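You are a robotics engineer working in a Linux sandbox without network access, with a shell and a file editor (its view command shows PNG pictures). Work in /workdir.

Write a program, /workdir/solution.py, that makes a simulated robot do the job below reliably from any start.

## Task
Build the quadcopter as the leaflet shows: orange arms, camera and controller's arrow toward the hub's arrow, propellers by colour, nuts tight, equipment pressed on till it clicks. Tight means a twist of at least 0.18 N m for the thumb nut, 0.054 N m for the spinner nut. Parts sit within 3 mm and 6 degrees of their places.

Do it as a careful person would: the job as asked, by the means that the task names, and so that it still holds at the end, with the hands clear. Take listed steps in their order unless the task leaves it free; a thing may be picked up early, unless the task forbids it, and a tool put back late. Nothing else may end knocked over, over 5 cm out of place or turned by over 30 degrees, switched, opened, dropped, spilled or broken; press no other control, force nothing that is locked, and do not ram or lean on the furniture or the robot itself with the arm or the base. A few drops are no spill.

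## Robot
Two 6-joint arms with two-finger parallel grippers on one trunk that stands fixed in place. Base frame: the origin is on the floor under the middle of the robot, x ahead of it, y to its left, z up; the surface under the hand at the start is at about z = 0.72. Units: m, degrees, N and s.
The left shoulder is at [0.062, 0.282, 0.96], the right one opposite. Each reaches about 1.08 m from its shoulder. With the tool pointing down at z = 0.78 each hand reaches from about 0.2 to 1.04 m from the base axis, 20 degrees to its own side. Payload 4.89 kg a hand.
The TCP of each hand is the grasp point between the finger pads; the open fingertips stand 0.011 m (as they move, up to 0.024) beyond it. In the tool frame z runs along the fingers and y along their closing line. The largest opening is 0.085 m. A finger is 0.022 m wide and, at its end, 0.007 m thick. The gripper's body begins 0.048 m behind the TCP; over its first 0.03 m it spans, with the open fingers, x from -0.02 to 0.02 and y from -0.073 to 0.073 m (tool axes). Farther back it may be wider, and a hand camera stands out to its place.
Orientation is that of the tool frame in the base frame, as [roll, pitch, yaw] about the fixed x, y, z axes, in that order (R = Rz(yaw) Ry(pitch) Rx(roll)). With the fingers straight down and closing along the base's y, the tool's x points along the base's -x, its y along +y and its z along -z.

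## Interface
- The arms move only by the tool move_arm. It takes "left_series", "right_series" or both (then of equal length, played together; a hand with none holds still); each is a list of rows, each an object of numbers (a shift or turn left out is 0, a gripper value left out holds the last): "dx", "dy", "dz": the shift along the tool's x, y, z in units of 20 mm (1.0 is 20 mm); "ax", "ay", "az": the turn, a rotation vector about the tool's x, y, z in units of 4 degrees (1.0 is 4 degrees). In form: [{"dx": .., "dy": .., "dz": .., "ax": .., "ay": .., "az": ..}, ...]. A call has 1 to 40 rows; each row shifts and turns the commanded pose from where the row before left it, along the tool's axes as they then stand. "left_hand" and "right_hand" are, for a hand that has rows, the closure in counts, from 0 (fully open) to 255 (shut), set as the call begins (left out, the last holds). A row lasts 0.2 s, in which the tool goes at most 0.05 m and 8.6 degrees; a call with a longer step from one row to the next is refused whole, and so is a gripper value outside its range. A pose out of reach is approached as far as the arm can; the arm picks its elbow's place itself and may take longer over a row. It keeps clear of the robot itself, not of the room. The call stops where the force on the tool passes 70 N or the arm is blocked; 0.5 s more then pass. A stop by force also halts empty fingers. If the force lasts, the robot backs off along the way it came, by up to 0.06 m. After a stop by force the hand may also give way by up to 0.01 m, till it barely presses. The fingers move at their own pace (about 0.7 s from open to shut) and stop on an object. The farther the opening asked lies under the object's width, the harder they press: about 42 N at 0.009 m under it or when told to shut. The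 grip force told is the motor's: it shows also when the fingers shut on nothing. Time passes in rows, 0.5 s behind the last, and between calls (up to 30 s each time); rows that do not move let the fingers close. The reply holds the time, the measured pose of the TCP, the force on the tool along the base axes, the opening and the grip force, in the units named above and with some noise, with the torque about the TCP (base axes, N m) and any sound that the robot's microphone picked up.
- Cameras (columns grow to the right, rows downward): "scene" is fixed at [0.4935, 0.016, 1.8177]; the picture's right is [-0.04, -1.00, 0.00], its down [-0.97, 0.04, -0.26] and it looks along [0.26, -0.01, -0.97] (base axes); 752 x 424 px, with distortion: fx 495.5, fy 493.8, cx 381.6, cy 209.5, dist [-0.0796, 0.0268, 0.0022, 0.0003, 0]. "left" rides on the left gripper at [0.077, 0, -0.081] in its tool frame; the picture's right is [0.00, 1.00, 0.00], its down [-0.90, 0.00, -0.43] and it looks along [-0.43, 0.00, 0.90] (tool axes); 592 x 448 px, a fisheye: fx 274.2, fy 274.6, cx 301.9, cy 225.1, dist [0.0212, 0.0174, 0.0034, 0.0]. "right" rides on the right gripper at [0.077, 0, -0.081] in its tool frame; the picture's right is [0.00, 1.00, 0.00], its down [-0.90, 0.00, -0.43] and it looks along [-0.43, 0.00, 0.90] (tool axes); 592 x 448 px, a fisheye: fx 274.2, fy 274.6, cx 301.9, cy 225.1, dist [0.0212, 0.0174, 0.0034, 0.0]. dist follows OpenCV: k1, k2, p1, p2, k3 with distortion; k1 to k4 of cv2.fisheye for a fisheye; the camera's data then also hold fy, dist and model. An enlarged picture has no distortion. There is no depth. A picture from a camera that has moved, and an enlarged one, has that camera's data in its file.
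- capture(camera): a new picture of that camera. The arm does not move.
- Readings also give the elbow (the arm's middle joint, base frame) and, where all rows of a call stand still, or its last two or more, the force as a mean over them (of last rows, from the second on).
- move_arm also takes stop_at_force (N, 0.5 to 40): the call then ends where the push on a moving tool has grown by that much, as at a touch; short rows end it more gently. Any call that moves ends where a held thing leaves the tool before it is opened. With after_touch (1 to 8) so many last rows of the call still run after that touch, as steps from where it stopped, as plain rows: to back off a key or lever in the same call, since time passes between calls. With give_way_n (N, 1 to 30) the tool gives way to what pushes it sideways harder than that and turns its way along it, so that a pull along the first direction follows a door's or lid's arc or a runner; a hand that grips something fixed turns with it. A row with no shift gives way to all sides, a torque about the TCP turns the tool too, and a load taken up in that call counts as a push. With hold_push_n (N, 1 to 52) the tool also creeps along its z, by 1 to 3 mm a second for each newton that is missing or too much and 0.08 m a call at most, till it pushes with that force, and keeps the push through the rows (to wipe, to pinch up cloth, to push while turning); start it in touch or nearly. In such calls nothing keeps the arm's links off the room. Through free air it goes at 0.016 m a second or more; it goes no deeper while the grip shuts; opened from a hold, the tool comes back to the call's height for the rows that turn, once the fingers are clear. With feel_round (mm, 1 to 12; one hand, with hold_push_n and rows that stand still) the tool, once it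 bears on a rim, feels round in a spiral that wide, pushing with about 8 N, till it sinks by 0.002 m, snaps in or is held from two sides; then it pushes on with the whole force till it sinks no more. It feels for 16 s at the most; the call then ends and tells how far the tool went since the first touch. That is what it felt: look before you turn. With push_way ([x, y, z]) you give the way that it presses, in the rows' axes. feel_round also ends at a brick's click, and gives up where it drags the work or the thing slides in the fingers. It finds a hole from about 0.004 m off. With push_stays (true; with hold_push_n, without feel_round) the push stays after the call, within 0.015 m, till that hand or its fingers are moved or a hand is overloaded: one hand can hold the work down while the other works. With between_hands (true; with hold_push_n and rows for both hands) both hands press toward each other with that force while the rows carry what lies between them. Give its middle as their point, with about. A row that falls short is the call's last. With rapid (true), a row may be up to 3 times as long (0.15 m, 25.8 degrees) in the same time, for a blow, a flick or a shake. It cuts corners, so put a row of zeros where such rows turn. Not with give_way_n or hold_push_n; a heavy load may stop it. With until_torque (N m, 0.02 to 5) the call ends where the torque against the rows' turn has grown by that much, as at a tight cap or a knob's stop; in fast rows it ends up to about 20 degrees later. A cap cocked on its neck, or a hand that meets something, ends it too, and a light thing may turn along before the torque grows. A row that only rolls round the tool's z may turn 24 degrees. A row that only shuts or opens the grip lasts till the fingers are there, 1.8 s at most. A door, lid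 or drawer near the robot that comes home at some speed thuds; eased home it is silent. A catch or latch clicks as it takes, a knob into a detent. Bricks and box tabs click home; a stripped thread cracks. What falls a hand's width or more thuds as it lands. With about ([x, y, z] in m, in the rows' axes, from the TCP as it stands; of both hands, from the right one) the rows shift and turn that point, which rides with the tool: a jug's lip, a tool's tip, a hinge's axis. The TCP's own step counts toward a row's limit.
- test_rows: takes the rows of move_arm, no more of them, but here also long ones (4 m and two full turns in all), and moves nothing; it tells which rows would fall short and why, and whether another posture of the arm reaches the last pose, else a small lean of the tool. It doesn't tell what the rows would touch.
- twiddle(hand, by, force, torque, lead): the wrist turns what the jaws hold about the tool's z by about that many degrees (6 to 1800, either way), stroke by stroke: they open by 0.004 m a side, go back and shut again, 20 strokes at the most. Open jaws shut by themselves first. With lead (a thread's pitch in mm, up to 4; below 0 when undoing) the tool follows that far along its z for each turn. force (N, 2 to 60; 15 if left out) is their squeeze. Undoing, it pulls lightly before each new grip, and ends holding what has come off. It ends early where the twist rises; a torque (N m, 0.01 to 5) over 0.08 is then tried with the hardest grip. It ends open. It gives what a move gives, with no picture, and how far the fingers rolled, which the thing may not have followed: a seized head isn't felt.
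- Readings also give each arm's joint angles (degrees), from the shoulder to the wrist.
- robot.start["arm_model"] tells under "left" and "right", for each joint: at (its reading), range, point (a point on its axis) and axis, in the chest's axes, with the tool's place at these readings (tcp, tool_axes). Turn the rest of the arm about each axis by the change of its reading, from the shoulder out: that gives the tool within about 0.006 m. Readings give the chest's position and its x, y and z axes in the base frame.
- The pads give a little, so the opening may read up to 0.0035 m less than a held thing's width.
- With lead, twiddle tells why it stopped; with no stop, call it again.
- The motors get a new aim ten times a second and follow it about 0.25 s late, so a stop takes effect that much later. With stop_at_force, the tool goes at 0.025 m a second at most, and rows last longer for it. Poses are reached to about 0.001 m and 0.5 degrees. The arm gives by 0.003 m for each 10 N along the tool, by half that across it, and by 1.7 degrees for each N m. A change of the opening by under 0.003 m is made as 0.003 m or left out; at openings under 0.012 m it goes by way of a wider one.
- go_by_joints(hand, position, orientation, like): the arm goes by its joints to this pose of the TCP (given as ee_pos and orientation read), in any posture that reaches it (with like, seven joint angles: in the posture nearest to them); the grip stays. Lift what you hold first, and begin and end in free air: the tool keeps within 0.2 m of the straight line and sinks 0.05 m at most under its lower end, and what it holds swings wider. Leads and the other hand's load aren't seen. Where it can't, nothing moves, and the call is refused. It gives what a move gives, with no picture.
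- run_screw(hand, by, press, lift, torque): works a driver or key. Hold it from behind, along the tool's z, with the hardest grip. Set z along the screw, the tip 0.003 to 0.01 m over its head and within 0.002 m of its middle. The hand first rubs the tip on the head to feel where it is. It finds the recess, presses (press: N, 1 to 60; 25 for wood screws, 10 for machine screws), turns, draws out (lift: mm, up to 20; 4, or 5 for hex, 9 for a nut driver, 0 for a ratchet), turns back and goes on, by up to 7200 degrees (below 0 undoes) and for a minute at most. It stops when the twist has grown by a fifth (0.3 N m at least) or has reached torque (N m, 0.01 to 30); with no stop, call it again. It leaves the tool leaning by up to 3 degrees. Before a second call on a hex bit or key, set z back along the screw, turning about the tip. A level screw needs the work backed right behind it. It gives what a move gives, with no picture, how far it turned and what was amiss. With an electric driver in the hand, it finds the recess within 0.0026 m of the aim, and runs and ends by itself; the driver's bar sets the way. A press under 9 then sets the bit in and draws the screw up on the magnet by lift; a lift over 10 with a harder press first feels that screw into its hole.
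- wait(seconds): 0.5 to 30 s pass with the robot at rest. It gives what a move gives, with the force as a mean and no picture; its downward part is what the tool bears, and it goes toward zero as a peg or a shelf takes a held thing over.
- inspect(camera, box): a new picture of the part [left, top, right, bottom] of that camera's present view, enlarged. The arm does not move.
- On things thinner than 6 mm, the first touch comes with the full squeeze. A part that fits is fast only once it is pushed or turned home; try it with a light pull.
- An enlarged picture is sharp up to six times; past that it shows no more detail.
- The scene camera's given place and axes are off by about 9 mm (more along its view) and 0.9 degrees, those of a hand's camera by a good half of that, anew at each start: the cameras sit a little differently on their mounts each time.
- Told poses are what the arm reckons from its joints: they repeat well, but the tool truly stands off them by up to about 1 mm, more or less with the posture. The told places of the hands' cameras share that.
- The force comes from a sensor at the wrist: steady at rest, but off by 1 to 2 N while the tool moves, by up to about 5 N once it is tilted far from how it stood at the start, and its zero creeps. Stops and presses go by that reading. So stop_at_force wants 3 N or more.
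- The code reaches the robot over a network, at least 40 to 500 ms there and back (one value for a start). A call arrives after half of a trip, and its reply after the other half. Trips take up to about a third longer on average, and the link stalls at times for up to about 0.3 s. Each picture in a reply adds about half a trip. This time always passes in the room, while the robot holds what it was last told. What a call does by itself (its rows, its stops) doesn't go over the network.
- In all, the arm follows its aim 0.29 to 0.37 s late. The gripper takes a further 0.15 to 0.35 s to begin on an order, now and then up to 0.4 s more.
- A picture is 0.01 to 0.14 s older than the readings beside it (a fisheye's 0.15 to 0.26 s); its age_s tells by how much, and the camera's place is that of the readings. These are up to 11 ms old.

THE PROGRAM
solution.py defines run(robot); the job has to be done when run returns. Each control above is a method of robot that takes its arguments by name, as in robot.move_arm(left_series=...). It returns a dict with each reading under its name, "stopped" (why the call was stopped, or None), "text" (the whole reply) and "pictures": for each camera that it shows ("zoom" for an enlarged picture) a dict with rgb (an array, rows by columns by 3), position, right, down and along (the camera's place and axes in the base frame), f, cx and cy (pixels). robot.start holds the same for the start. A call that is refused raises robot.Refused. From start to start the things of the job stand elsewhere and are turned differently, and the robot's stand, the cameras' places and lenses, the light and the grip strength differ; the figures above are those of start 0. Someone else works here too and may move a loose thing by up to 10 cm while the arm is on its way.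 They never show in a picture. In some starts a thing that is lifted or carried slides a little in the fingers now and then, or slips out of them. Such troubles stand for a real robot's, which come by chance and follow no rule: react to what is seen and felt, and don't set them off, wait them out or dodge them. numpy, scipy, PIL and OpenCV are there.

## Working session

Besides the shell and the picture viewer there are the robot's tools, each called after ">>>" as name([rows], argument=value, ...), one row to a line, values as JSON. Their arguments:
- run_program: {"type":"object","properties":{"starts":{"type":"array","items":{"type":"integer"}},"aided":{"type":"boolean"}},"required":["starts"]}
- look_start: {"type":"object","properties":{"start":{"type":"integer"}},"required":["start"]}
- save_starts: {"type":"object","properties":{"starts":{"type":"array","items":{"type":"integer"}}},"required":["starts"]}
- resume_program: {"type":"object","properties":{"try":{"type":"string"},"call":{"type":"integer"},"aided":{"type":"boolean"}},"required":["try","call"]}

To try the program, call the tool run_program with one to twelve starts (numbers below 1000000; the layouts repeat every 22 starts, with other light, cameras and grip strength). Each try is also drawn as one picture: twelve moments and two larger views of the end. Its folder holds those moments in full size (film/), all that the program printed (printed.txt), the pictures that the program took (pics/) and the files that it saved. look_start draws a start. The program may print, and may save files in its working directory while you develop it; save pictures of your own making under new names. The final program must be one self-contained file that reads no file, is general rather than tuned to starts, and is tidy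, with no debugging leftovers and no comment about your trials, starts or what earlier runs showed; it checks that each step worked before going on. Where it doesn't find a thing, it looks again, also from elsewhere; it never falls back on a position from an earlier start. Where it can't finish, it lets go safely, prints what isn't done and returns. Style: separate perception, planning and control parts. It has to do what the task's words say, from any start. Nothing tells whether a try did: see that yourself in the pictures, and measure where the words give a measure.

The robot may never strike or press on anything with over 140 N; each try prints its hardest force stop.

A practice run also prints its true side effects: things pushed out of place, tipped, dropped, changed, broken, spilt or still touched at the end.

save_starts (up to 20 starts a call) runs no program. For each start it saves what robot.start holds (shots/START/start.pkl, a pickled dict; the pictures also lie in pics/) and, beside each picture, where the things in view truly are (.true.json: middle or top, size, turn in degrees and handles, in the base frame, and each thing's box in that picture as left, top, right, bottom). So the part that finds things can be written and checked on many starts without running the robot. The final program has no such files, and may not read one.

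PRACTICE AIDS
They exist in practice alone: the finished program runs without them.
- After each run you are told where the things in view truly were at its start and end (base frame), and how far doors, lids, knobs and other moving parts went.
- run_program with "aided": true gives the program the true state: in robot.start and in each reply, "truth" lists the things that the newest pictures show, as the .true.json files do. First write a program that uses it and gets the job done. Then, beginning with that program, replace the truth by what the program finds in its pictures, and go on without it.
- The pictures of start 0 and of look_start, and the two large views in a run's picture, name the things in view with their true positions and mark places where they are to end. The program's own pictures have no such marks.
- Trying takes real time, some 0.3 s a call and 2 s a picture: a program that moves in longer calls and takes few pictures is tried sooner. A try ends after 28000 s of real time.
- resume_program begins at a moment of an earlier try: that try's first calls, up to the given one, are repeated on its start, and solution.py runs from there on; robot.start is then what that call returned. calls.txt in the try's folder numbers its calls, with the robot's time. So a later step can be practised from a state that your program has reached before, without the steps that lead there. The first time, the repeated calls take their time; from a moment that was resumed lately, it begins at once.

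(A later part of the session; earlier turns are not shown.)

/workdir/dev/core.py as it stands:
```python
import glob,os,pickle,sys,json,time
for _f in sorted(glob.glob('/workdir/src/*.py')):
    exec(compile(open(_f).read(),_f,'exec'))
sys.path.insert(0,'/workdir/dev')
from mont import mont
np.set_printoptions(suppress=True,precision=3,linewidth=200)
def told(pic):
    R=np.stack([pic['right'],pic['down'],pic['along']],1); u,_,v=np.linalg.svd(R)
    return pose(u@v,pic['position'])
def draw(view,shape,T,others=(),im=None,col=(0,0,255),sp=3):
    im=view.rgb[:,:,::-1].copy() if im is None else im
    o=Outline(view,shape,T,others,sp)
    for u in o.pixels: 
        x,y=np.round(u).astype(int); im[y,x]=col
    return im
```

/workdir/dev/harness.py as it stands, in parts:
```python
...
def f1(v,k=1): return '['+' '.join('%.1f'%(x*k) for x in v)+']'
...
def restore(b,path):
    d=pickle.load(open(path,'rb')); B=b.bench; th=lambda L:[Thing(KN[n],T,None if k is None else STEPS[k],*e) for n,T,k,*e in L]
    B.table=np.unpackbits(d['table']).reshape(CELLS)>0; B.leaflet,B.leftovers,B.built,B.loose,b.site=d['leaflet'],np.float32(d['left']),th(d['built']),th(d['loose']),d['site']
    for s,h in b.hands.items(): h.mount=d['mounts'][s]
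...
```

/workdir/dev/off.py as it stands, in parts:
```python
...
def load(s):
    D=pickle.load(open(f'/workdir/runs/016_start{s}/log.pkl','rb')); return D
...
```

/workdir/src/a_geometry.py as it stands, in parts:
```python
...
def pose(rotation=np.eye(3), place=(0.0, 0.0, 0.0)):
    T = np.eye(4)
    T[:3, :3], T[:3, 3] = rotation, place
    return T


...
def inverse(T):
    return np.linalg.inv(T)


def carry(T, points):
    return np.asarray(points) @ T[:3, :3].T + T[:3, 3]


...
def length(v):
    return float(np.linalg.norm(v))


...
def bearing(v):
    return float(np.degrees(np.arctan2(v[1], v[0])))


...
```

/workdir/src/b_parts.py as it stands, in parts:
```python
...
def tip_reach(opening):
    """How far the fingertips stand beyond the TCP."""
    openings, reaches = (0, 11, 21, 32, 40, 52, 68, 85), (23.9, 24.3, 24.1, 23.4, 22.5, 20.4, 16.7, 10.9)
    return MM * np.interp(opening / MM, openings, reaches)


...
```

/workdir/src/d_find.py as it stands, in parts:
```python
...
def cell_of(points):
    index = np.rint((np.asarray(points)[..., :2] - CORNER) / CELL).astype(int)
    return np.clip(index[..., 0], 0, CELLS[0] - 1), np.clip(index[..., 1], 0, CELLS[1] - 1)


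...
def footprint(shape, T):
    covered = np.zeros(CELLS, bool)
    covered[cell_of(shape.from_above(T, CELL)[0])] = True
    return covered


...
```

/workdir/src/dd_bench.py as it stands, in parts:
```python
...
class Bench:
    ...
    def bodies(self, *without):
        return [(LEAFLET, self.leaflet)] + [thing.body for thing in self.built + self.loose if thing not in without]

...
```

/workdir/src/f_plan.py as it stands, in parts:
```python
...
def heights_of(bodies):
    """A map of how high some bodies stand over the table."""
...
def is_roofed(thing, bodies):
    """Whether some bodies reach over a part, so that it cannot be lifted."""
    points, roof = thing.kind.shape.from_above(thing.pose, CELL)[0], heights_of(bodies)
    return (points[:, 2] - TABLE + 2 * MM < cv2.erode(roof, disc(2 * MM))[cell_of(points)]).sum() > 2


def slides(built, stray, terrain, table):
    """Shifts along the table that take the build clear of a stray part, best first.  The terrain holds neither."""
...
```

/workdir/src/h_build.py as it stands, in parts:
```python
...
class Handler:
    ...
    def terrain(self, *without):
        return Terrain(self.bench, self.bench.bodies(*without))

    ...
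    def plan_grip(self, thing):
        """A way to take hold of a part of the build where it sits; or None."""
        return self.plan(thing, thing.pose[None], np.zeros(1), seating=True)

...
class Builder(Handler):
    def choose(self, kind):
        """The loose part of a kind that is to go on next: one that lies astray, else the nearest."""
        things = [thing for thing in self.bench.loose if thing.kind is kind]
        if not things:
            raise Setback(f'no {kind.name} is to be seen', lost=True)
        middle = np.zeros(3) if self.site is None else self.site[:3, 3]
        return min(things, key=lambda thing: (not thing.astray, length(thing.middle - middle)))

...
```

```bash
cd /workdir; ls runs/024_start{24,28,37}/keep | grep state | tr '\n' ' '; for s in 24 28 37; do echo; echo == $s; grep -n "SLIDE\|DONE\|identify.*\(spinner\|green\)" runs/024_start$s/log.txt | tail -12; done; cat dev/p2.py; sed -n 1,60p dev/t4.py
```

```text
state00.pkl state01.pkl state02.pkl state03.pkl state04.pkl state05.pkl state06.pkl state07.pkl state08.pkl state09.pkl state10.pkl state11.pkl state12.pkl state13.pkl state14.pkl state15.pkl state16.pkl state00.pkl state01.pkl state02.pkl state03.pkl state04.pkl state05.pkl state06.pkl state07.pkl state08.pkl state09.pkl state10.pkl state11.pkl state12.pkl state13.pkl state14.pkl state15.pkl state16.pkl state17.pkl state18.pkl state00.pkl state01.pkl state02.pkl state03.pkl state04.pkl state05.pkl state06.pkl state07.pkl state08.pkl state09.pkl state10.pkl state11.pkl state12.pkl 
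== 24
421: 896 2320   SLIDE spinner nut False [0.0 0.0 0.0] cpu1
427: 925 2374    identify spinner nut #249 q0.50 at [648.8 -68.9 729.0] moved [2.9 0.9 0.0] tr - cpu3
428: 925 2374   SLIDE spinner nut False [0.0 0.0 0.0] cpu1
434: 954 2428    identify spinner nut #253 q0.50 at [648.8 -68.9 729.0] moved [0.9 1.0 -0.0] tr - cpu2
435: 954 2428   SLIDE spinner nut False [0.0 0.0 0.0] cpu1
441: 983 2480    identify spinner nut #257 q0.28 at [648.9 -70.2 729.0] moved [0.0 -0.5 0.0] tr - cpu2
443: 983 2480    identify spinner nut #259 q0.32 at [648.9 -70.3 729.0] moved [-0.6 1.0 0.4] tr - cpu2
444: 983 2480   SLIDE spinner nut False [0.0 0.0 0.0] cpu1
450:1012 2536    identify spinner nut #263 q0.40 at [649.0 -70.2 729.0] moved [2.3 -0.7 -0.0] tr - cpu2
451:1012 2536   SLIDE spinner nut False [0.0 0.0 0.0] cpu1
457:1041 2588    identify spinner nut #267 q0.51 at [648.7 -68.9 729.0] moved [2.1 2.6 -1.9] tr - cpu2
458:1041 2588   SLIDE spinner nut False [0.0 0.0 0.0] cpu1

== 28
530:1262 3708    identify spinner nut #312 q0.30 at [634.4 -15.1 729.0] moved [1.9 0.4 -0.5] tr - cpu3
532:1262 3708   SLIDE spinner nut False [0.0 0.0 0.0] cpu1
539:1291 3775    identify spinner nut #318 q0.28 at [634.9 -15.1 729.0] moved [0.7 -1.5 0.0] tr - cpu2
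541:1291 3775   SLIDE spinner nut False [0.0 0.0 0.0] cpu1
548:1320 3843    identify spinner nut #324 q0.35 at [634.4 -15.2 729.0] moved [0.6 -0.9 0.0] tr - cpu2
549:1320 3843   SLIDE spinner nut False [0.0 0.0 0.0] cpu1
556:1349 3905    identify spinner nut #329 q0.38 at [634.7 -14.8 729.0] moved [3.0 -0.9 -0.0] tr - cpu2
557:1349 3905   SLIDE spinner nut False [0.0 0.0 0.0] cpu1
564:1378 3966    identify spinner nut #334 q0.27 at [635.9 -14.1 729.0] moved [3.2 0.5 0.2] tr - cpu2
566:1378 3966   SLIDE spinner nut False [0.0 0.0 0.0] cpu1
573:1407 4034    identify spinner nut #340 q0.20 at [653.8 -15.9 729.0] moved [5.5 -0.8 0.0] tr - cpu2
575:1407 4034   SLIDE spinner nut False [0.0 0.0 0.0] cpu1

== 37
303: 718 1826    identify green propeller #174 q0.67 at [680.6 -115.0 720.0] moved [-0.5 0.7 0.1] tr [-0.4 -0.0 0.5] y-0 t0/0 cpu1
304: 718 1826   SLIDE green propeller False [0.0 0.0 0.0] cpu1
310: 747 1883    identify green propeller #178 q0.73 at [680.6 -114.9 720.0] moved [-0.3 0.9 0.1] tr [-0.4 0.1 0.5] y-0 t0/0 cpu1
311: 747 1883   SLIDE green propeller False [0.0 0.0 0.0] cpu1
317: 776 1941    identify green propeller #182 q0.69 at [680.6 -115.0 720.0] moved [-0.2 0.7 0.1] tr [-0.4 0.0 0.5] y-0 t0/0 cpu1
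318: 776 1941   SLIDE green propeller False [0.0 0.0 0.0] cpu1
324: 805 1999    identify green propeller #186 q0.67 at [680.5 -115.0 720.0] moved [0.0 0.9 0.1] tr [-0.5 0.0 0.5] y-0 t0/0 cpu1
325: 805 1999   SLIDE green propeller False [0.0 0.0 0.0] cpu1
331: 834 2056    identify green propeller #190 q0.67 at [680.6 -115.0 720.0] moved [-0.6 0.8 0.1] tr [-0.4 0.0 0.5] y-0 t0/0 cpu1
332: 834 2056   SLIDE green propeller False [0.0 0.0 0.0] cpu1
338: 863 2114    identify green propeller #194 q0.71 at [680.7 -114.9 720.0] moved [-0.3 0.7 0.0] tr [-0.3 0.1 0.5] y-0 t0/0 cpu1
339: 863 2114   SLIDE green propeller False [0.0 0.0 0.0] cpu1
from t4 import *
def setup(st):
    D=load(st); r=Fake(D['start']); b=r.b=Mock(r); b.r=r; b.n=0; f=F[st]; b.lost=False; B=b.bench
    for h in b.hands.values(): b.park(h)
    B.table,B.leaflet,B.leftovers=f['table'],f['leaflet'],f['left'].copy(); B.loose=[Thing(KN[n],T) for n,T in f['things']]
    return b
if __name__=='__main__':
  for st,dz in ((12,0.002),(18,0)):
    b=setup(st); B=b.bench; deck=[t for t in B.loose if t.kind is DECK][0]; B.learn(deck,shift(0,0,dz)@deck.pose,False)
    B.loose=[t for t in B.loose if t.kind not in (HUB,ORANGE_ARM,BLACK_ARM)]
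    terrain=b.terrain(deck); L=b.linkages['left']
    for seating in (True,False):
        poses,widths,costs=grips_for(deck,seating); tools=deck.pose@poses
        ot=over_table(tools,widths); sp=[terrain.postures(L,s)[1] for s in (tools,shift(0,0,LIFT)@tools,backed(tools,LOOK_BACK))]
        raw=L.solve(tools)[1]
        ok=ot&(np.min(sp,0)>0); print(st,seating,len(poses),'table',ot.sum(),'raw',(raw>0).sum(),'reach',[int((s>0).sum()) for s in sp],'all',ok.sum())
        for o in (16,8):
            room=np.array([terrain.room(np.array([t,backed(t,.03)]),.048+o*MM,.048).min() for t in tools[ok]]); strad=np.array([straddles(DECK.shape,g,.048,.048+o*MM) for g in poses[ok]],bool)
            print('   open',o,'room ok',(room>0).sum(),'max',room.max() if len(room) else None,'strad',((room>0)&strad).sum())
    im=np.uint8(np.clip(terrain.height/0.03,0,1)*255); im=np.dstack([im,im,np.uint8(footprint(*deck.body))*120+im//2]); c=cell_of(deck.middle)
    cv2.imwrite(f'/tmp/t{st}.png',cv2.resize(im[c[0]-100:c[0]+100,c[1]-100:c[1]+100][::-1,::-1],None,fx=3,fy=3,interpolation=0))
  cv2.imwrite('/workdir/v/m.png',np.hstack([cv2.imread(f'/tmp/t{s}.png') for s in (12,18)]))
"""offline control-flow test: fake robot, perception stubbed"""
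import core
from off import *
F=pickle.load(open('/workdir/dev/found16.pkl','rb')); KN={s.kind.name:s.kind for s in STEPS}
def ev(T): return '(%.2f %.2f t%.0f)'%(T[0,3],T[1,3],tilt_of(T))
class Fake:
    class Refused(Exception): pass
    def __init__(s,start): s.start=start; s.d={k:v for k,v in start.items() if k!='pictures'}; s.t=0; s.turned=0; s.w=0
    def rep(s,text='',stopped=None): return dict(s.d,text=text,stopped=stopped)
    def move_arm(s,**k):
        for side in SIDES:
            rows=k.get(side+'_series')
            if not rows: continue
            assert len(rows)<=40; h=s.b.hands[side]; T=h.pose
            for r in rows:
                v=np.array([r.get(n,0) for n in ('dx','dy','dz','ax','ay','az')]); assert length(v[:3])*.02<=.05 and length(v[3:])*4<=8.6
                T=T@pose(Rotation.from_rotvec(v[3:]*4,degrees=True).as_matrix(),v[:3]*.02); s.t+=.2
            s.t+=.8; s.d[side+'_ee_pos']=T[:3,3]; s.d[side+'_orientation']=Rotation.from_matrix(T[:3,:3]).as_euler('xyz',degrees=True); s.d[side+'_joint angles']=np.insert(h.linkage.solve(T)[0][0],2,0)
            if side+'_hand' in k: s.d[side+'_width']=WIDEST*(1-k[side+'_hand']/255) if k[side+'_hand']<255 else s.w
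        return s.rep('heard: snap')
    def twiddle(s,**k):
        s.turned+=k['by']; s.t+=50; s.d[k['hand']+'_width']=s.nw+0.008
        if s.turned>2100: s.turned=0; return s.rep('fingers rolled: 700','rose to the torque asked for')
        return s.rep('fingers rolled: 720')
core.track=lambda v,s,T,*a,**k:(T,.6); core.track_held=lambda v,s,T,*a:(T,.6); core.hunt=lambda v,s,T,*a:(T,.6)
Hand.look_at=lambda *a:None
def study(B,views,thing):
    if thing.kind is DECK and thing.pose[2,3]>0.7205: thing.pose=shift(*thing.pose[:2,3],0.732 if thing.pose[0,3]<1.065 else 0.724)@turn(Z,bearing(thing.pose[:3,0]))
    thing.pose=shift(0,0,max(TABLE-carry(thing.pose,thing.kind.shape.points)[:,2].min(),0))@thing.pose; B.learn(thing,thing.pose,False)
Bench.study=study
ps=core.plan_steadying
def ps2(*a):
    p=ps(*a)
    if p is None and sys._getframe(1).f_code.co_name=='deck_held': print('   NO HELPER')
    return p
core.plan_steadying=ps2
class Mock(Builder):
    def survey(s): raise SystemExit
    def take(s,thing,tr):
        s.r.w=s.r.nw=tr.width; tool=tr.tool_for(thing.pose); s.cur='%s%s %s l%.0f%s'%(thing.kind.name,ev(thing.pose),tr.side[0],angle_between(tool[:3,2],-Z),' skew%d'%tr.skew if tr.skew else '')+(' tight' if tr.opening<tr.width+0.009 else ''); s.n+=1
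        if V and (tr.skew or 'tight' in s.cur or tr.goal[2,3]<.74): print('  ',s.cur,'->',ev(tr.goal))
        return super().take(thing,tr)
V='-v' in sys.argv
if __name__=='__main__':
  for st in [int(a) for a in sys.argv[1:] if a!='-v']:
    D=load(st); r=Fake(D['start']); b=r.b=Mock(r); b.r=r; b.n=0; f=F[st]; b.lost=False
    B=b.bench
    for h in b.hands.values(): b.park(h)
    B.table,B.leaflet,B.leftovers=f['table'],f['leaflet'],f['left']; B.loose=[Thing(KN[n],T) for n,T in f['things']]; t0=time.time()
    try:
        for step in STEPS:
            if not b.persist(functools.partial(b.do,step),'  step %d'%step.number,3): break
        b.persist(b.finish,'fin',2)
    except SystemExit: pass
    print(st,'site',b.site[:2,3],round(bearing(b.site[:3,0])),'built',len(B.built),'takes',b.n,'cpu %.0f sim %.0f'%(time.time()-t0,r.t),flush=True)
```

```bash
cd /workdir/dev; cat > t15.py <<'EOF'
from harness import *
class R: Refused=KeyError
def load_case(run,k,kind,xy,tilt):
    r=R(); r.start=pickle.load(open(f'/workdir/runs/{run}/keep/start.pkl','rb'))
    b=Builder(r); restore(b,f'/workdir/runs/{run}/keep/state{k:02d}.pkl')
    ids=sorted(glob.glob(f'/workdir/runs/{run}/keep/id*.pkl'))
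    P=None
    for f in ids[::-1]:
        d=pickle.load(open(f,'rb'))
        if d['kind']==kind.name and length(d['P'][:2,3]-xy)<.006: P=d['P']; break
    t=b.choose(kind); t.pose=P; t.examined=True
    return b,t
CASES=[('024_start24',16,SPINNER,[.649,-.069],90),('024_start28',18,SPINNER,[.634,-.015],90),('024_start37',12,GREEN_PROPELLER,[.681,-.115],0)]
if __name__=='__main__':
  ims=[]
  for c in CASES:
    b,t=load_case(*c); B=b.bench; built=B.built
    print(c[0],'hub',built[0].pose[:3,3],bearing(built[0].pose[:3,0]),'stray in hub',carry(inverse(built[0].pose),t.middle)*1000,'roofed',is_roofed(t,[p.body for p in built]))
    for h in built:
        tr=b.plan_grip(h); print('  ',h.kind.name,None if tr is None else (tr.side,f1(carry(tr.grip,tip_reach(tr.width)*Z),1000)))
    sh=slides(built,t,b.terrain(t,*built),B.table); print(len(sh),[f1(s,1000) for s in sh[:6]])
    H=heights_of(B.bodies()); im=np.uint8(np.clip(H/0.09,0,1)*255); im=np.dstack([im,im,np.maximum(np.uint8(footprint(*t.body))*255,im)]); im[...,0]=np.maximum(im[...,0],np.uint8(B.leftovers>0)*200); cc=cell_of(built[0].middle)
    ims.append(cv2.resize(im[max(cc[0]-140,0):cc[0]+140,cc[1]-140:cc[1]+140][::-1,::-1],(560,560),interpolation=0))
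  cv2.imwrite('/workdir/v/m.png',np.hstack(ims))
EOF
python3 t15.py
```

```text
024_start24 hub [ 0.552 -0.018  0.72 ] 87.36828067979629 stray in hub [ -47.863 -110.106    9.086] roofed True
   hub None
   orange arm ('right', '[70.1 -0.0 18.4]')
   black arm None
   orange arm ('right', '[69.0 -0.0 18.1]')
   black arm None
   top deck ('left', '[-75.7 0.0 0.4]')
   thumb nut None
   camera ('right', '[0.0 0.0 6.0]')
   battery ('left', '[0.0 0.0 6.0]')
   controller None
   canopy ('right', '[0.0 0.0 5.0]')
   mast ('right', '[0.0 0.0 38.0]')
   green propeller None
   green propeller ('right', '[0.0 0.0 1.5]')
   white propeller ('left', '[0.0 0.0 1.5]')
   white propeller ('left', '[0.0 0.0 1.5]')
   spinner nut ('right', '[0.0 0.0 2.0]')
0 []
024_start28 hub [0.597 0.036 0.72 ] -92.16018850571879 stray in hub [58.076 46.593  9.026] roofed True
   hub None
   orange arm ('left', '[62.0 0.0 22.0]')
   black arm None
   orange arm ('left', '[62.0 0.0 18.0]')
   black arm None
   top deck ('left', '[78.0 0.0 -1.0]')
   thumb nut None
   camera ('left', '[0.0 0.0 6.0]')
   battery ('right', '[0.0 0.0 6.0]')
   controller None
   canopy ('right', '[0.0 0.0 5.0]')
   mast ('left', '[0.0 0.0 38.0]')
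   green propeller None
   green propeller None
   white propeller None
   white propeller ('left', '[0.0 0.0 1.5]')
   spinner nut ('right', '[0.0 0.0 2.0]')
   spinner nut ('left', '[0.0 0.0 2.0]')
   spinner nut ('left', '[0.0 0.0 2.0]')
0 []
024_start37 hub [0.561 0.001 0.72 ] 88.20233160669471 stray in hub [-112.418 -123.519    5.476] roofed True
   hub None
   orange arm ('right', '[62.0 0.0 18.0]')
   black arm ('left', '[67.7 0.0 22.0]')
   orange arm ('right', '[62.0 0.0 14.0]')
   black arm ('left', '[68.0 0.0 14.0]')
   top deck ('left', '[-64.0 0.0 -1.0]')
   thumb nut None
   camera ('right', '[0.0 0.0 6.0]')
   battery ('left', '[0.0 0.0 6.0]')
   controller None
   canopy ('right', '[0.0 0.0 5.0]')
   mast ('left', '[0.0 0.0 38.0]')
   green propeller ('right', '[0.0 0.0 1.5]')
52 ['[40.0 69.3 0.0]', '[20.7 77.3 0.0]', '[0.0 80.0 0.0]', '[77.8 77.8 0.0]', '[55.0 95.3 0.0]', '[28.5 106.3 0.0]']
```

View /workdir/v/m.png

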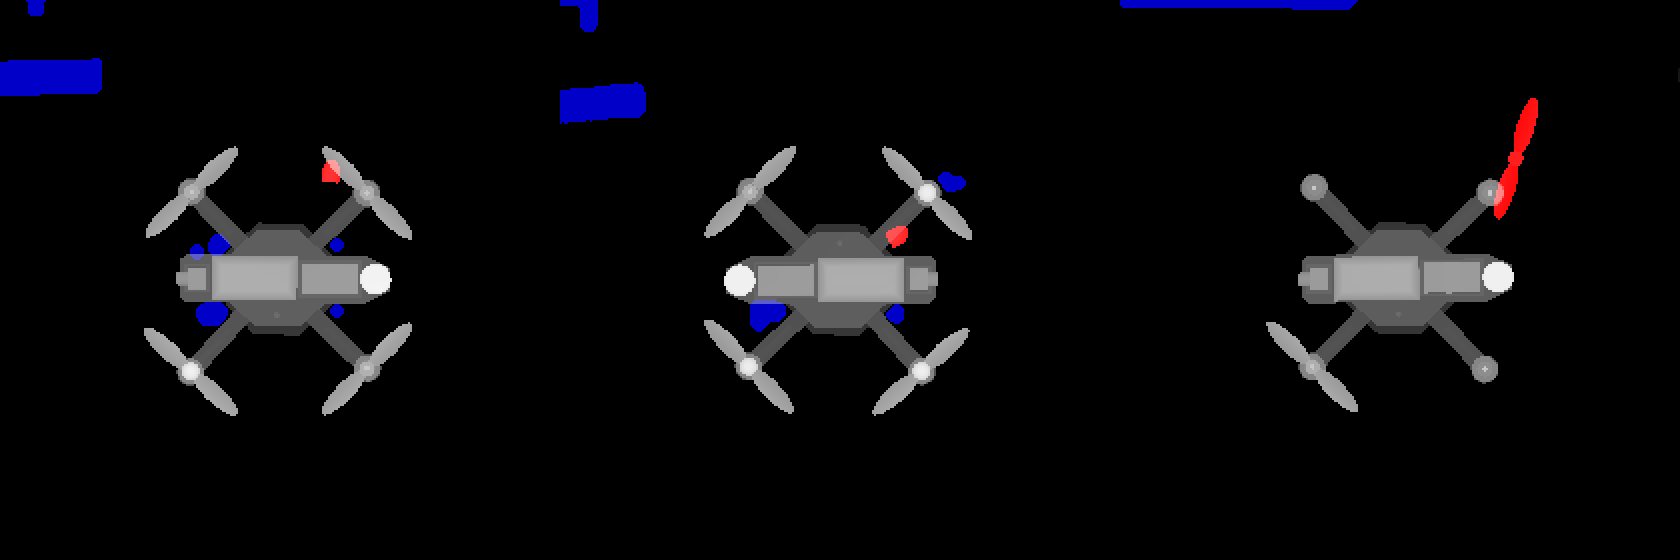

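```bash
cd /workdir; cat src/d_find.py src/da_stray.py; cat dev/t12.py
```

```text
# ======================================================================================
# Perception: a map of the table and the things on it
# ======================================================================================

CELL = 2 * MM
CORNER, CELLS = np.array([0.2, -0.8]), (550, 800)
LEVELS = np.array([0, 6, 12, 20, 28, 46]) * MM
TINTS = dict(table=('table',), dark=('dark', 'black'), pale=('white', 'grey'), steel=('steel', 'chrome'),
             orange=('orange', 'wood'), yellow=('yellow', 'brass'), red=('red',), blue=('blue',),
             purple=('purple',), green=('green',))
TINT = {name: i for i, name in enumerate(TINTS)}
TINT_OF = np.array([next(i for i, names in enumerate(TINTS.values()) if colour in names) for colour in COLOURS])
MISTAKEN_FOR = (('steel', 'pale', 1.0), ('steel', 'dark', 0.7), ('pale', 'steel', 1.0), ('orange', 'yellow', 0.7),
                ('yellow', 'orange', 0.3), ('red', 'orange', 0.3))


def cell_of(points):
    index = np.rint((np.asarray(points)[..., :2] - CORNER) / CELL).astype(int)
    return np.clip(index[..., 0], 0, CELLS[0] - 1), np.clip(index[..., 1], 0, CELLS[1] - 1)


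def cell_points(mask, z=0.0):
    flat = np.argwhere(mask) * CELL + CORNER
    return np.c_[flat, np.full(len(flat), z)]


def disc(radius):
    cells = int(round(radius / CELL))
    return np.uint8(np.hypot(*np.mgrid[-cells:cells + 1, -cells:cells + 1]) <= cells + 0.3)


def distance_to(mask):
    return cv2.distanceTransform(np.uint8(~mask), cv2.DIST_L2, cv2.DIST_MASK_PRECISE) * CELL


def grown(mask, radius):
    return distance_to(mask) <= radius + 0.3 * CELL


def opened(mask, radius):
    """What is left of a mask without its parts that are narrower than a disc."""
    return grown(~grown(~mask, radius), radius)


def largest_patch(mask):
    labels, count = ndimage.label(mask)
    return labels == 1 + np.argmax(np.bincount(labels.ravel())[1:]) if count else mask


def best_run(values):
    """The slice of a row of numbers that has the greatest sum."""
    totals = np.r_[0, np.cumsum(values)]
    end = (totals - np.minimum.accumulate(totals)).argmax()
    return slice(totals[:end + 1].argmin(), end)


def best_rectangle(votes):
    """The mask of the rectangle, about square to the map, that holds the greatest sum of votes."""
    size, found = CELLS[::-1], []
    for yaw in np.arange(-12, 12.1, 0.5):
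        turning = cv2.getRotationMatrix2D((size[0] / 2, size[1] / 2), yaw, 1)
        turned, columns = cv2.warpAffine(np.float32(votes), turning, size), slice(None)
        for _ in range(3):
            rows = best_run(turned[:, columns].sum(1))
            columns = best_run(turned[rows].sum(0))
        found.append((turned[rows, columns].sum(), turning, (rows, columns)))
    _, turning, window = max(found, key=lambda rectangle: rectangle[0])
    mask = np.zeros(CELLS, np.uint8)
    mask[window] = 1
    return cv2.warpAffine(mask, turning, size, flags=cv2.WARP_INVERSE_MAP) > 0


def footprint(shape, T):
    covered = np.zeros(CELLS, bool)
    covered[cell_of(shape.from_above(T, CELL)[0])] = True
    return covered


@functools.cache
def tint_table():
    """For each colour of a 64-step cube, how well it suits each tint (0 to 255): lit or shaded, sharp or blurred."""
    weights = np.float32([0.6, 1, 1])
    cube = to_lab(np.mgrid[:64, :64, :64].reshape(3, 1, -1).T * 4 + 2)[:, 0] * weights
    gaps = np.full((len(cube), len(TINTS)), np.inf, np.float32)
    for (name, rgb), tint in zip(COLOURS.items(), TINT_OF):
        if name == 'table':
            looks = [np.multiply(rgb, light) + fade * max(1 - light, 0) * X
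                     for light in np.arange(0.46, 1.26, 0.07) for fade in (0, 18)]
        else:
            shares = (0.8, 1.0) if tint == TINT['dark'] else (0.6, 0.8, 1.0)
            sheens = [np.add(rgb, sheen * np.subtract(255, rgb)) for sheen in (0.0, 0.2)]
            looks = [light * (share * sheen + np.multiply(1 - share, COLOURS['table']))
                     for light in (0.8, 0.9, 1.0, 1.15) for share in shares for sheen in sheens]
        looks = to_lab([np.minimum(looks, 255)])[0] * weights
        gaps[:, tint] = np.minimum(gaps[:, tint], ((looks ** 2).sum(1) - 2 * cube @ looks.T).min(1))
    likely, mix = np.exp(-(gaps - gaps.min(1, keepdims=True)) / 30), np.eye(len(TINTS), dtype=np.float32)
    for tint, other, share in MISTAKEN_FOR:
        mix[TINT[other], TINT[tint]] = share
    return np.uint8(254 * likely / likely.sum(1, keepdims=True) @ mix).reshape(64, 64, 64, -1)


@functools.lru_cache(12)
def tints_of(view):
    """Each pixel's tints, after setting the white balance by the table's colour."""
    rgb = np.float32(view.rgb)
    hue, saturation, value = cv2.split(cv2.cvtColor(rgb / 255, cv2.COLOR_RGB2HSV))
    table = (abs(hue - 182) < 28) & (abs(saturation - 0.28) < 0.16) & (value > 0.35)
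    if table.sum() > 500:
        rgb = rgb * np.float32(COLOURS['table']) / np.median(rgb[table], axis=0)
    index = np.uint8(np.minimum(rgb, 255)) // 4
    return tint_table()[index[..., 0], index[..., 1], index[..., 2]]


def blot(mask, view, bodies, margin):
    """Clears the pixels of a mask that show the bodies, with a margin."""
    for shape, T in bodies:
        for solid in shape.solids:
            ends = carry(T, solid.points)[solid.ends]
            pixels = view.project(np.linspace(ends[:, 0], ends[:, 1], 6).reshape(-1, 3))
            outline = cv2.convexHull(np.int32(np.clip(np.rint(pixels), -2000, 2000)))
            cv2.fillConvexPoly(mask, outline, 0)
            cv2.polylines(mask, [outline], True, 0, 2 * margin)


class Chart:
    """The pictures' tints, thrown on level planes over the table and averaged, near views counting most.

    bare marks where any picture shows the table itself.  Bodies that are found are covered: their
    pixels count no more, so that what is left in the end is what nothing explains.
    """

    def __init__(self, views):
        self.views, self.covered = views, []
        self.tints = [tints_of(view).copy() for view in views]
        self.masks = [view.inside(view.grid).astype(np.uint8, order='C') for view in views]
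        for view, mask in zip(views, self.masks):
            blot(mask, view, view.blockers, 7)
        self.layers, self.bare = np.zeros((len(LEVELS), len(TINTS)) + CELLS, np.uint8), np.zeros(CELLS, bool)
        self.paint((0, 0), CELLS, levels=[0])
        top = self.layers[0, TINT['table']] > 150
        self.table = ~grown(~best_rectangle(1.0 * (top & self.bare) - 0.6 * ~top), 4 * MM)
        self.open, cells = self.table.copy(), np.argwhere(self.table)
        for view, tints in zip(views, self.tints):
            tints[~self.table[cell_of(view.on_level(view.grid, TABLE))], TINT['dark']:TINT['steel'] + 1] //= 4
        self.paint(cells.min(0) - 20, cells.max(0) + 20)

    def paint(self, low, high, levels=range(len(LEVELS))):
        low, high = (np.clip(np.int32(corner) // 5 * 5, 0, CELLS) for corner in (low, high))
        window, size = np.s_[low[0]:high[0], low[1]:high[1]], tuple(map(int, high - low))[::-1]
        coarse = np.moveaxis(np.mgrid[low[0] + 2:high[0]:5, low[1] + 2:high[1]:5], 0, -1) * CELL + CORNER
        for k in levels:
            points = np.dstack([coarse, np.full(coarse.shape[:2], TABLE + LEVELS[k])])
            total, weights = np.zeros(size[::-1] + (len(TINTS),), np.float32), np.full(size[::-1], 1e-3, np.float32)
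            total[..., TINT['table']] = 180 * weights
            for view, tints, mask in zip(self.views, self.tints, self.masks):
                near = np.float32((0.3 / np.linalg.norm(points - view.origin, axis=2)) ** 8)
                pixels = cv2.resize(np.float32(view.project(points)), size)
                weight = cv2.resize(near, size) * cv2.remap(mask, pixels, None, cv2.INTER_NEAREST)
                thrown = cv2.remap(tints, pixels, None, cv2.INTER_LINEAR)
                total += thrown * weight[..., None]
                weights += weight
                if k == 0:
                    self.bare[window] |= (weight > 1e-3) & (thrown[..., TINT['table']] > 230)
            self.layers[(k, slice(None)) + window] = np.moveaxis(total / weights[..., None], -1, 0)

    def cover(self, shape, T):
        for view, mask in zip(self.views, self.masks):
            blot(mask, view, [(shape, T)], 2)
        middle, reach = (carry(T, shape.middle)[:2] - CORNER) / CELL, (shape.radius + 0.07) / CELL
        self.paint(middle - reach, middle + reach)
        self.open &= ~grown(footprint(shape, T), 4 * MM)
        self.covered.append((shape, T))

    def leftovers(self):
        """The height of what stands on the table uncovered: wooden rests, and anything unknown."""
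        tints = self.layers[2]
        wood = opened((tints[TINT['orange']] > 120) & self.table, 2 * MM)
        other = opened((tints[TINT['table']] < 70) & ~grown(wood, 8 * MM) & ~grown(~self.table, 20 * MM), 6 * MM)
        broad = grown(opened(wood, 13 * MM), 40 * MM)
        return np.maximum(wood * np.where(broad, 19 * MM, 12 * MM), other * 30 * MM)


def mean_under(layers, layer, points, middles, yaws):
    """The mean of some layers under a pattern of points, for each middle (rows) and yaw (columns)."""
    rows, columns = cell_of(middles)
    means = []
    for yaw in yaws:
        steps = np.rint(points @ turn(Z, yaw)[:2, :2].T / CELL).astype(int)
        offsets = (layer * CELLS[0] + steps[:, 0]) * CELLS[1] + steps[:, 1]
        means.append(layers.take((rows * CELLS[1] + columns)[:, None] + offsets, mode='clip').mean(1))
    return np.stack(means, 1)


def find_leaflet(chart):
    """The pose of the middle of the leaflet's front foot line, x pointing to its back; None if there is none."""
    foot = cell_points(largest_patch(opened(chart.table & ~opened(chart.bare, 6 * MM), 50 * MM)))
    if not len(foot):
        return None
    half = LEAFLET.points[:, 1].max()
    front, side = np.linspace(-half, half, 40), np.linspace(0.01, 0.1, 8)

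    def border(out):
        return np.r_[[(-out, y) for y in front], [(x, s * (half + out)) for x in side for s in (-1, 1)]]

    roughly = [foot[:, 0].min(), foot[:, 1].mean(), TABLE]
    middles = np.mgrid[-0.03:0.1:CELL, -0.06:0.06:CELL, :1].reshape(3, -1).T + roughly
    yaws, bare = np.arange(-25, 25.5, 1.0), cv2.GaussianBlur(np.float32(chart.bare), (0, 0), 2)
    scores = mean_under(bare, 0, border(4 * MM), middles, yaws) - mean_under(bare, 0, border(-4 * MM), middles, yaws)
    i, j = np.unravel_index(scores.argmax(), scores.shape)
    return shift(middles[i]) @ turn(Z, yaws[j])


class Stencil:
    """How a shape that rests in a certain way looks from above: patches of one tint, and a rim of table."""

    def __init__(self, shape, rest):
        points, colours = shape.from_above(rest, min(1.2 * MM, shape.radius / 30))
        tree, tints, draw = cKDTree(points[:, :2]), TINT_OF[colours], np.random.default_rng(0).choice
        self.rest, self.main = rest, 1 + np.bincount(tints)[1:].argmax()
        self.radius = np.linalg.norm(points[:, :2], axis=1).max()
        pure = (tints[tree.query(points[:, :2], 13)[1]] == tints[:, None]).mean(1) > 0.9
        layer = abs(points[:, 2:] - LEVELS).argmin(1) * len(TINTS)
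        patches = [np.nonzero(pure & (tints == tint))[0] for tint in np.unique(tints)]
        patches = [(len(patch) ** 0.5, draw(patch, min(len(patch) // 3, 90))) for patch in patches if len(patch) > 40]
        self.patches = [(weight / sum(w for w, _ in patches), layer[some] + tints[some], points[some, :2])
                        for weight, some in patches]
        grid = np.mgrid[-40:41, -40:41].reshape(2, -1).T * (self.radius + 12 * MM) / 40
        self.rim = draw(grid[abs(tree.query(grid)[0] - 7 * MM) < 2 * MM], 50)
        self.rim_layer = np.sort(layer)[len(layer) // 4] + TINT['table']

    def match(self, layers, middles, yaws):
        score = 0.2 + mean_under(layers, self.rim_layer, self.rim, middles, yaws) / 320
        for weight, layer, points in self.patches:
            score *= (0.04 + mean_under(layers, layer, points, middles, yaws) / 265) ** weight
        return score


@functools.cache
def stencils(kind):
    return [Stencil(kind.shape, rest) for rest in (*kind.propped, *kind.rests)]


def tilt_of(T):
    return angle_between(T[:3, 2], Z)


def is_usual(kind, T):
    """Whether a part lies as it is likely to: upright, or, if it is round and tall, on its side."""
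    return tilt_of(T) < 15 or (not kind.fold and np.ptp(kind.shape.points[:, 2]) > 15 * MM and tilt_of(T) < 100)


def slack_of(kind, across=3 * MM, yaw=4.0):
    """How far a fit may stray: parts that lean on a batten or holder are free in height and tilt as well."""
    return (across, across, 3 * MM, 4, 4, yaw) if kind.propped else (across, across, 0.4 * MM, 0.4, 0.4, yaw)


def yaws_for(kind, rest, step):
    """The turns about the vertical at which a resting part looks different."""
    if 15 < tilt_of(rest) < 165:
        return np.arange(0, 360, step)
    return np.arange(0, 360 / kind.fold, step) if kind.fold else np.zeros(1)


def guesses(chart, kind, shunned):
    """Scored poses: for each way to rest the best, and the best that faces another way."""
    allowed = np.ones(CELLS, bool)
    allowed[cell_of(np.reshape(shunned, (-1, 3)))] = False
    allowed = chart.open & ~grown(~allowed, 12 * MM)
    for stencil in stencils(kind):
        likely = grown(chart.layers[1:, stencil.main].max(0) > 90, 4 * MM) & allowed
        stride = 1 if stencil.radius < 20 * MM else 2
        likely[np.arange(CELLS[0]) % stride > 0] = likely[:, np.arange(CELLS[1]) % stride > 0] = False
        middles = cell_points(likely, TABLE)
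        yaws = yaws_for(kind, stencil.rest, min(np.degrees(2 * stride * CELL / stencil.radius), 15))
        if len(middles):
            scores = stencil.match(chart.layers, middles, yaws) * (1 if is_usual(kind, stencil.rest) else 0.75)
            for _ in yaws[:2]:
                i, j = np.unravel_index(scores.argmax(), scores.shape)
                yield scores[i, j], shift(middles[i]) @ turn(Z, yaws[j]) @ stencil.rest
                scores[:, abs(wrap(yaws - yaws[j])) < 30] = 0


def nearest_views(views, point, count=3):
    """The views that show a point largest."""
    def shows(view):
        way = unit(point - view.origin)[None]
        return view.inside(view.project(point), 12) and cast(view.blockers, view.origin, way)[3][0] < 0

    return sorted(filter(shows, views), key=lambda view: view.pixel_size(point))[:count]


def find(chart, kind, shunned=(), least=0.25):
    """The best match for a kind that the chart still shows, away from shunned places: its pose and its likeness."""
    ranked, fits = sorted(guesses(chart, kind, shunned), key=lambda guess: -guess[0]), []
    for score, T in ranked[:5]:
        if score > max(least, 0.7 * ranked[0][0]):
            views = nearest_views(chart.views, carry(T, kind.shape.middle))
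            T = hunt(views, kind.shape, T, shifted(T, 8 * MM, 11), chart.covered)[0]
            T = refine(views, kind.shape, T, slack_of(kind, 2 * MM, 5.0), chart.covered, (4, 3, 2))
            fits.append((score * (0.2 + agreement(views, kind.shape, T, chart.covered)), T))
    if not fits:
        return None, 0.0
    T = max(fits, key=lambda fit: fit[0])[1]
    return T, mean_likeness(chart.views, kind.shape, T, chart.covered)


def tint_match(view, shape, poses, others, count=36):
    """How well the picture has the shape's colours at each of some close poses.  Glare may hide any colour."""
    T = poses[len(poses) // 2]
    pixels = view.project(carry(T, shape.points))
    low, high = np.maximum(pixels.min(0), 0), np.minimum(pixels.max(0), view.size - 1)
    grid = low + np.maximum(high - low, 0) * np.indices((count, count)).reshape(2, -1).T / (count - 1)
    rays = view.rays(grid[view.inside(grid)])
    far, colour, _, owner = cast([(shape, T), *others, *view.blockers], view.origin, rays)
    points = carry(inverse(T), view.origin + rays[owner == 0] * far[owner == 0, None])
    pixels = view.project(points @ poses[:, :3, :3].transpose(0, 2, 1) + poses[:, None, :3, 3])
    columns, rows = np.moveaxis(np.int32(np.clip(pixels + 0.5, 0, view.size - 1)), -1, 0)
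    glare = view.rgb[rows, columns].min(-1) > 205
    suits = tints_of(view)[rows, columns, TINT_OF[colour[owner == 0]]] / 255
    return np.maximum(suits, 0.55 * glare).sum(1) / (len(points) + count)


def likeness(views, shape, T, others):
    """For each view, how well it shows a placed shape's edges and colours; less if it would lie inside the others."""
    clash = sum(other.holds(carry(inverse(P) @ T, shape.wire[::4]), MM).mean() for other, P in others
                if length(carry(P, other.middle) - carry(T, shape.middle)) < other.radius + shape.radius)
    return np.array([(0.15 + agreement([view], shape, T, others, 2.0)) * tint_match(view, shape, T[None], others)[0]
                     for view in views]) * max(1 - 3 * clash, 0.1)


def mean_likeness(views, shape, T, others):
    """The likeness in the views that show a placed shape best; it takes two to be sure."""
    likes = likeness(nearest_views(views, carry(T, shape.middle)), shape, T, others)
    return likes.sum() / max(len(likes), 2)


def identify(views, kind, T, others):
    """The pose of a part near T from close pictures, of all its ways to rest and to face, and its likeness."""
    shape, spot, tries, fits = kind.shape, shift(*carry(T, kind.shape.middle)[:2], TABLE), [], []
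    rests = (*kind.propped, *kind.rests)
    tips = [angle_between(T[2, :3], rest[2, :3]) for rest in rests]
    for rest, tip in zip(rests, tips):
        if shape.radius < 40 * MM:
            yaws = yaws_for(kind, rest, 15)
        elif tip <= max(min(tips), 30):
            yaws = bearing((T @ inverse(rest))[:3, 0]) + np.add.outer([0, 180], np.arange(-12, 13, 4)).ravel()
        else:
            continue
        for yaw in yaws:
            P = spot @ turn(Z, yaw) @ rest
            poses = shifted(P, 14 * MM, 15)
            odds = np.prod([0.1 + tint_match(view, shape, poses, others, 16) for view in views], 0)
            tries.append((*hunt(views, shape, P, poses, others, 1.3 * MM, odds), rest))
    for rank, (P, _, rest) in enumerate(sorted(tries, key=lambda found: -found[1])):
        if rank > 5 and sum(fit[-1] is rest for fit in fits) > 1:
            continue
        yaws = np.linspace(-1, 1, 7) * 0.16 / shape.radius
        poses = shifted(P, 1.5 * MM, 5, yaws=yaws, centre=carry(P, shape.middle))
        P = hunt(views, shape, P, poses, others, blur=0.5 * MM)[0]
        P = refine(views, shape, P, slack_of(kind, 2 * MM, 6.0), others, (20, 16, 12, 6, 3)[0 if kind.propped else 2:])
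        likes = likeness(views, shape, P, others)
        fits.append((likes.mean() * (1 if is_usual(kind, P) else 0.85), likes, P, rest))
    _, likes, P, rest = max(fits, key=lambda fit: fit[0])
    if not kind.propped:
        P = about(carry(P, shape.middle), swing(P[:3, :3] @ rest[2, :3], Z)) @ P
    sunk = TABLE - carry(P, shape.points)[:, 2].min()
    return shift(0, 0, max(sunk, 0) if kind.propped else sunk) @ P, likes


# ======================================================================================
# Perception: a part that has fallen onto the build or against other things
# ======================================================================================

@functools.cache
def skin(kind):
    """Points spread over a part's surface, about its middle, with their normals and tints."""
    shape, draw = kind.shape, np.random.default_rng(0)
    found = []
    for eye in shape.middle + unit(draw.normal(size=(60, 3))):
        rays = unit(draw.uniform(shape.points.min(0), shape.points.max(0), (1500, 3)) - eye)
        far, colour, normal = shape.cast(eye, rays)
        found.append(np.c_[eye - shape.middle + rays * np.minimum(far, 9)[:, None], normal, TINT_OF[colour]][far < 9])
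    found = np.vstack(found)
    found = draw.permutation(found[np.unique(np.floor(found[:, :3] / (2 * MM)), axis=0, return_index=True)[1]])[:260]
    return found[:, :3], found[:, 3:6], found[:, 6].astype(int)


class Clue:
    """How much better each tint suits each pixel of a view than what is known to be there."""

    def __init__(self, view, known):
        self.view, grid = view, view.grid[::2, ::2]
        far, colour, _, _ = cast(known + view.blockers, view.origin, view.rays(grid).reshape(-1, 3))
        tints = np.float32(tints_of(view)[::2, ::2]) / 255
        expected = np.eye(len(TINTS), dtype=np.uint8)[TINT_OF[colour]].reshape(tints.shape)
        glare = view.rgb[::2, ::2].min(2) > 205
        explained = np.maximum((tints * ndimage.maximum_filter(expected, (3, 3, 1))).max(2), 0.3 * glare)
        self.gains = (tints - explained[..., None]) * view.inside(grid)[..., None]
        self.far = far.reshape(grid.shape[:2])

    def gain(self, points, tints):
        """What is gained by taking points to have some tints; nothing where they are hidden."""
        pixels = np.clip(np.int32(self.view.project(points) / 2 + 0.5), 0, np.subtract(self.far.shape[::-1], 1))
        rows, columns = pixels[..., 1], pixels[..., 0]
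        shown = np.linalg.norm(points - self.view.origin, axis=-1) < self.far[rows, columns] + MM
        return self.gains[rows, columns, tints] * shown

    def weigh(self, kind, turns, middles):
        """The gain of taking a part to lie in each of many ways; about 1 where it explains all that it covers."""
        points, normals, tints = skin(kind)
        facing = np.maximum((unit(self.view.origin - middles)[:, None] @ turns)[:, 0] @ normals.T, 0)
        return 4 * (self.gain(points @ turns.transpose(0, 2, 1) + middles[:, None], tints) * facing).mean(1)


def likeliest_spot(clues, kind, near, reach):
    """The point near a place that the clues most agree to have one of a kind's main tints."""
    tints = skin(kind)[2]
    spots = np.mgrid[-reach:reach:3 * MM, -reach:reach:3 * MM, 3 * MM:90 * MM:3 * MM].T + [*near[:2], TABLE]
    votes = [sum(clue.gain(spots, tint) for clue in clues) for tint in set(tints) if np.mean(tints == tint) > 0.2]
    return spots.reshape(-1, 3)[ndimage.uniform_filter(np.max(votes, 0), 3).argmax()]


def locate(views, kind, near, reach, known, hints):
    """The pose of a part that lies in any way within reach of a place, or about as a hint says, and how well it fits.

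    Random poses are bred: in each round the best child of each family has children of its own.
    """
    shape, points, draw, family = kind.shape, skin(kind)[0], np.random.default_rng(0), 24
    clues = [Clue(view, known) for view in views]
    turns = Rotation.random(96 * family, random_state=0).as_matrix()
    middles = likeliest_spot(clues, kind, near, reach) - (turns @ draw.choice(points, len(turns))[..., None])[..., 0]
    for kept, spread in zip(np.geomspace(96, 6, 22), np.geomspace(1.2, 0.05, 22)):
        middles[:, 2] = np.maximum(middles[:, 2], TABLE - (turns[:, 2] @ points.T).min(1))
        scores = np.mean([clue.weigh(kind, turns, middles) for clue in clues], 0)
        best = np.arange(0, len(scores), family) + scores.reshape(-1, family).argmax(1)
        parents = best[np.argsort(-scores[best])][:round(kept)].repeat(family)
        steps = spread * draw.normal(size=(len(parents), 6)) * draw.uniform(0.2, 1, (len(parents), 6))
        steps[::family] = 0
        turns = Rotation.from_rotvec(0.5 * steps[:, 3:]).as_matrix() @ turns[parents]
        middles = middles[parents] + (4 * MM + shape.radius / 8) * steps[:, :3]
    poses = [pose(R, middle) @ shift(-shape.middle) for R, middle in zip(turns[::family], middles[::family])]
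    poses += [poses[0] @ about(shape.centroid, turn(axis, 180)) for axis in (X, Y, Z, unit(X + Y), unit(X - Y))]
    poses = [refine(views, shape, T, (3 * MM,) * 3 + (8,) * 3, known, (12, 6, 3)) for T in poses if scores.max() > 0.12]
    poses += [track(views, shape, T, (2 * MM,) * 3 + (4,) * 3, known, 4 * MM)[0] for T in hints]
    fits = [mean_likeness(views, shape, T, known) * (1 if tilt_of(T) < 120 else 0.85) for T in poses]
    return (poses[np.argmax(fits)], max(fits)) if fits else (None, 0.0)
"""redo stocks"""
from s1 import *
import core
KN={s.kind.name:s.kind for s in STEPS}
L=core.locate
def loc(*a):
    P,q=L(*a); print('    locate',a[1].name,'%.2f'%q,P is not None and ((P[:3,3]*1000).round(),'t%.0f'%tilt_of(P))); return P,q
core.locate=loc
for f in sys.argv[1:]:
    d=pickle.load(open(f'/workdir/runs/{f.split("/")[0]}/keep/stock{f.split("/")[1]}.pkl','rb')); V=views_of(d,None); B=Bench()
    B.built=[Thing(KN[n],T,STEPS[k]) for k,(n,T) in enumerate(d['built'])]; t=time.time(); B.take_stock(V)
    st=STEPS[len(B.built)]; seat=B.part(st.carrier).pose@st.seat if st.carrier else np.eye(4)
    new=['%s%s t%.0f%s'%(x.kind.name,(x.pose[:3,3]*1000).round(),tilt_of(x.pose),' astray'*x.astray) for x in B.loose if not any(n==x.kind.name and length(carry(T,x.kind.shape.middle)-x.middle)<.006 for n,T in d['loose'])]
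    print(f,len(B.loose),len(d['loose']),'seat',(seat[:3,3]*1000).round(),'new:',new,'%.0fs'%(time.time()-t),flush=True)
```

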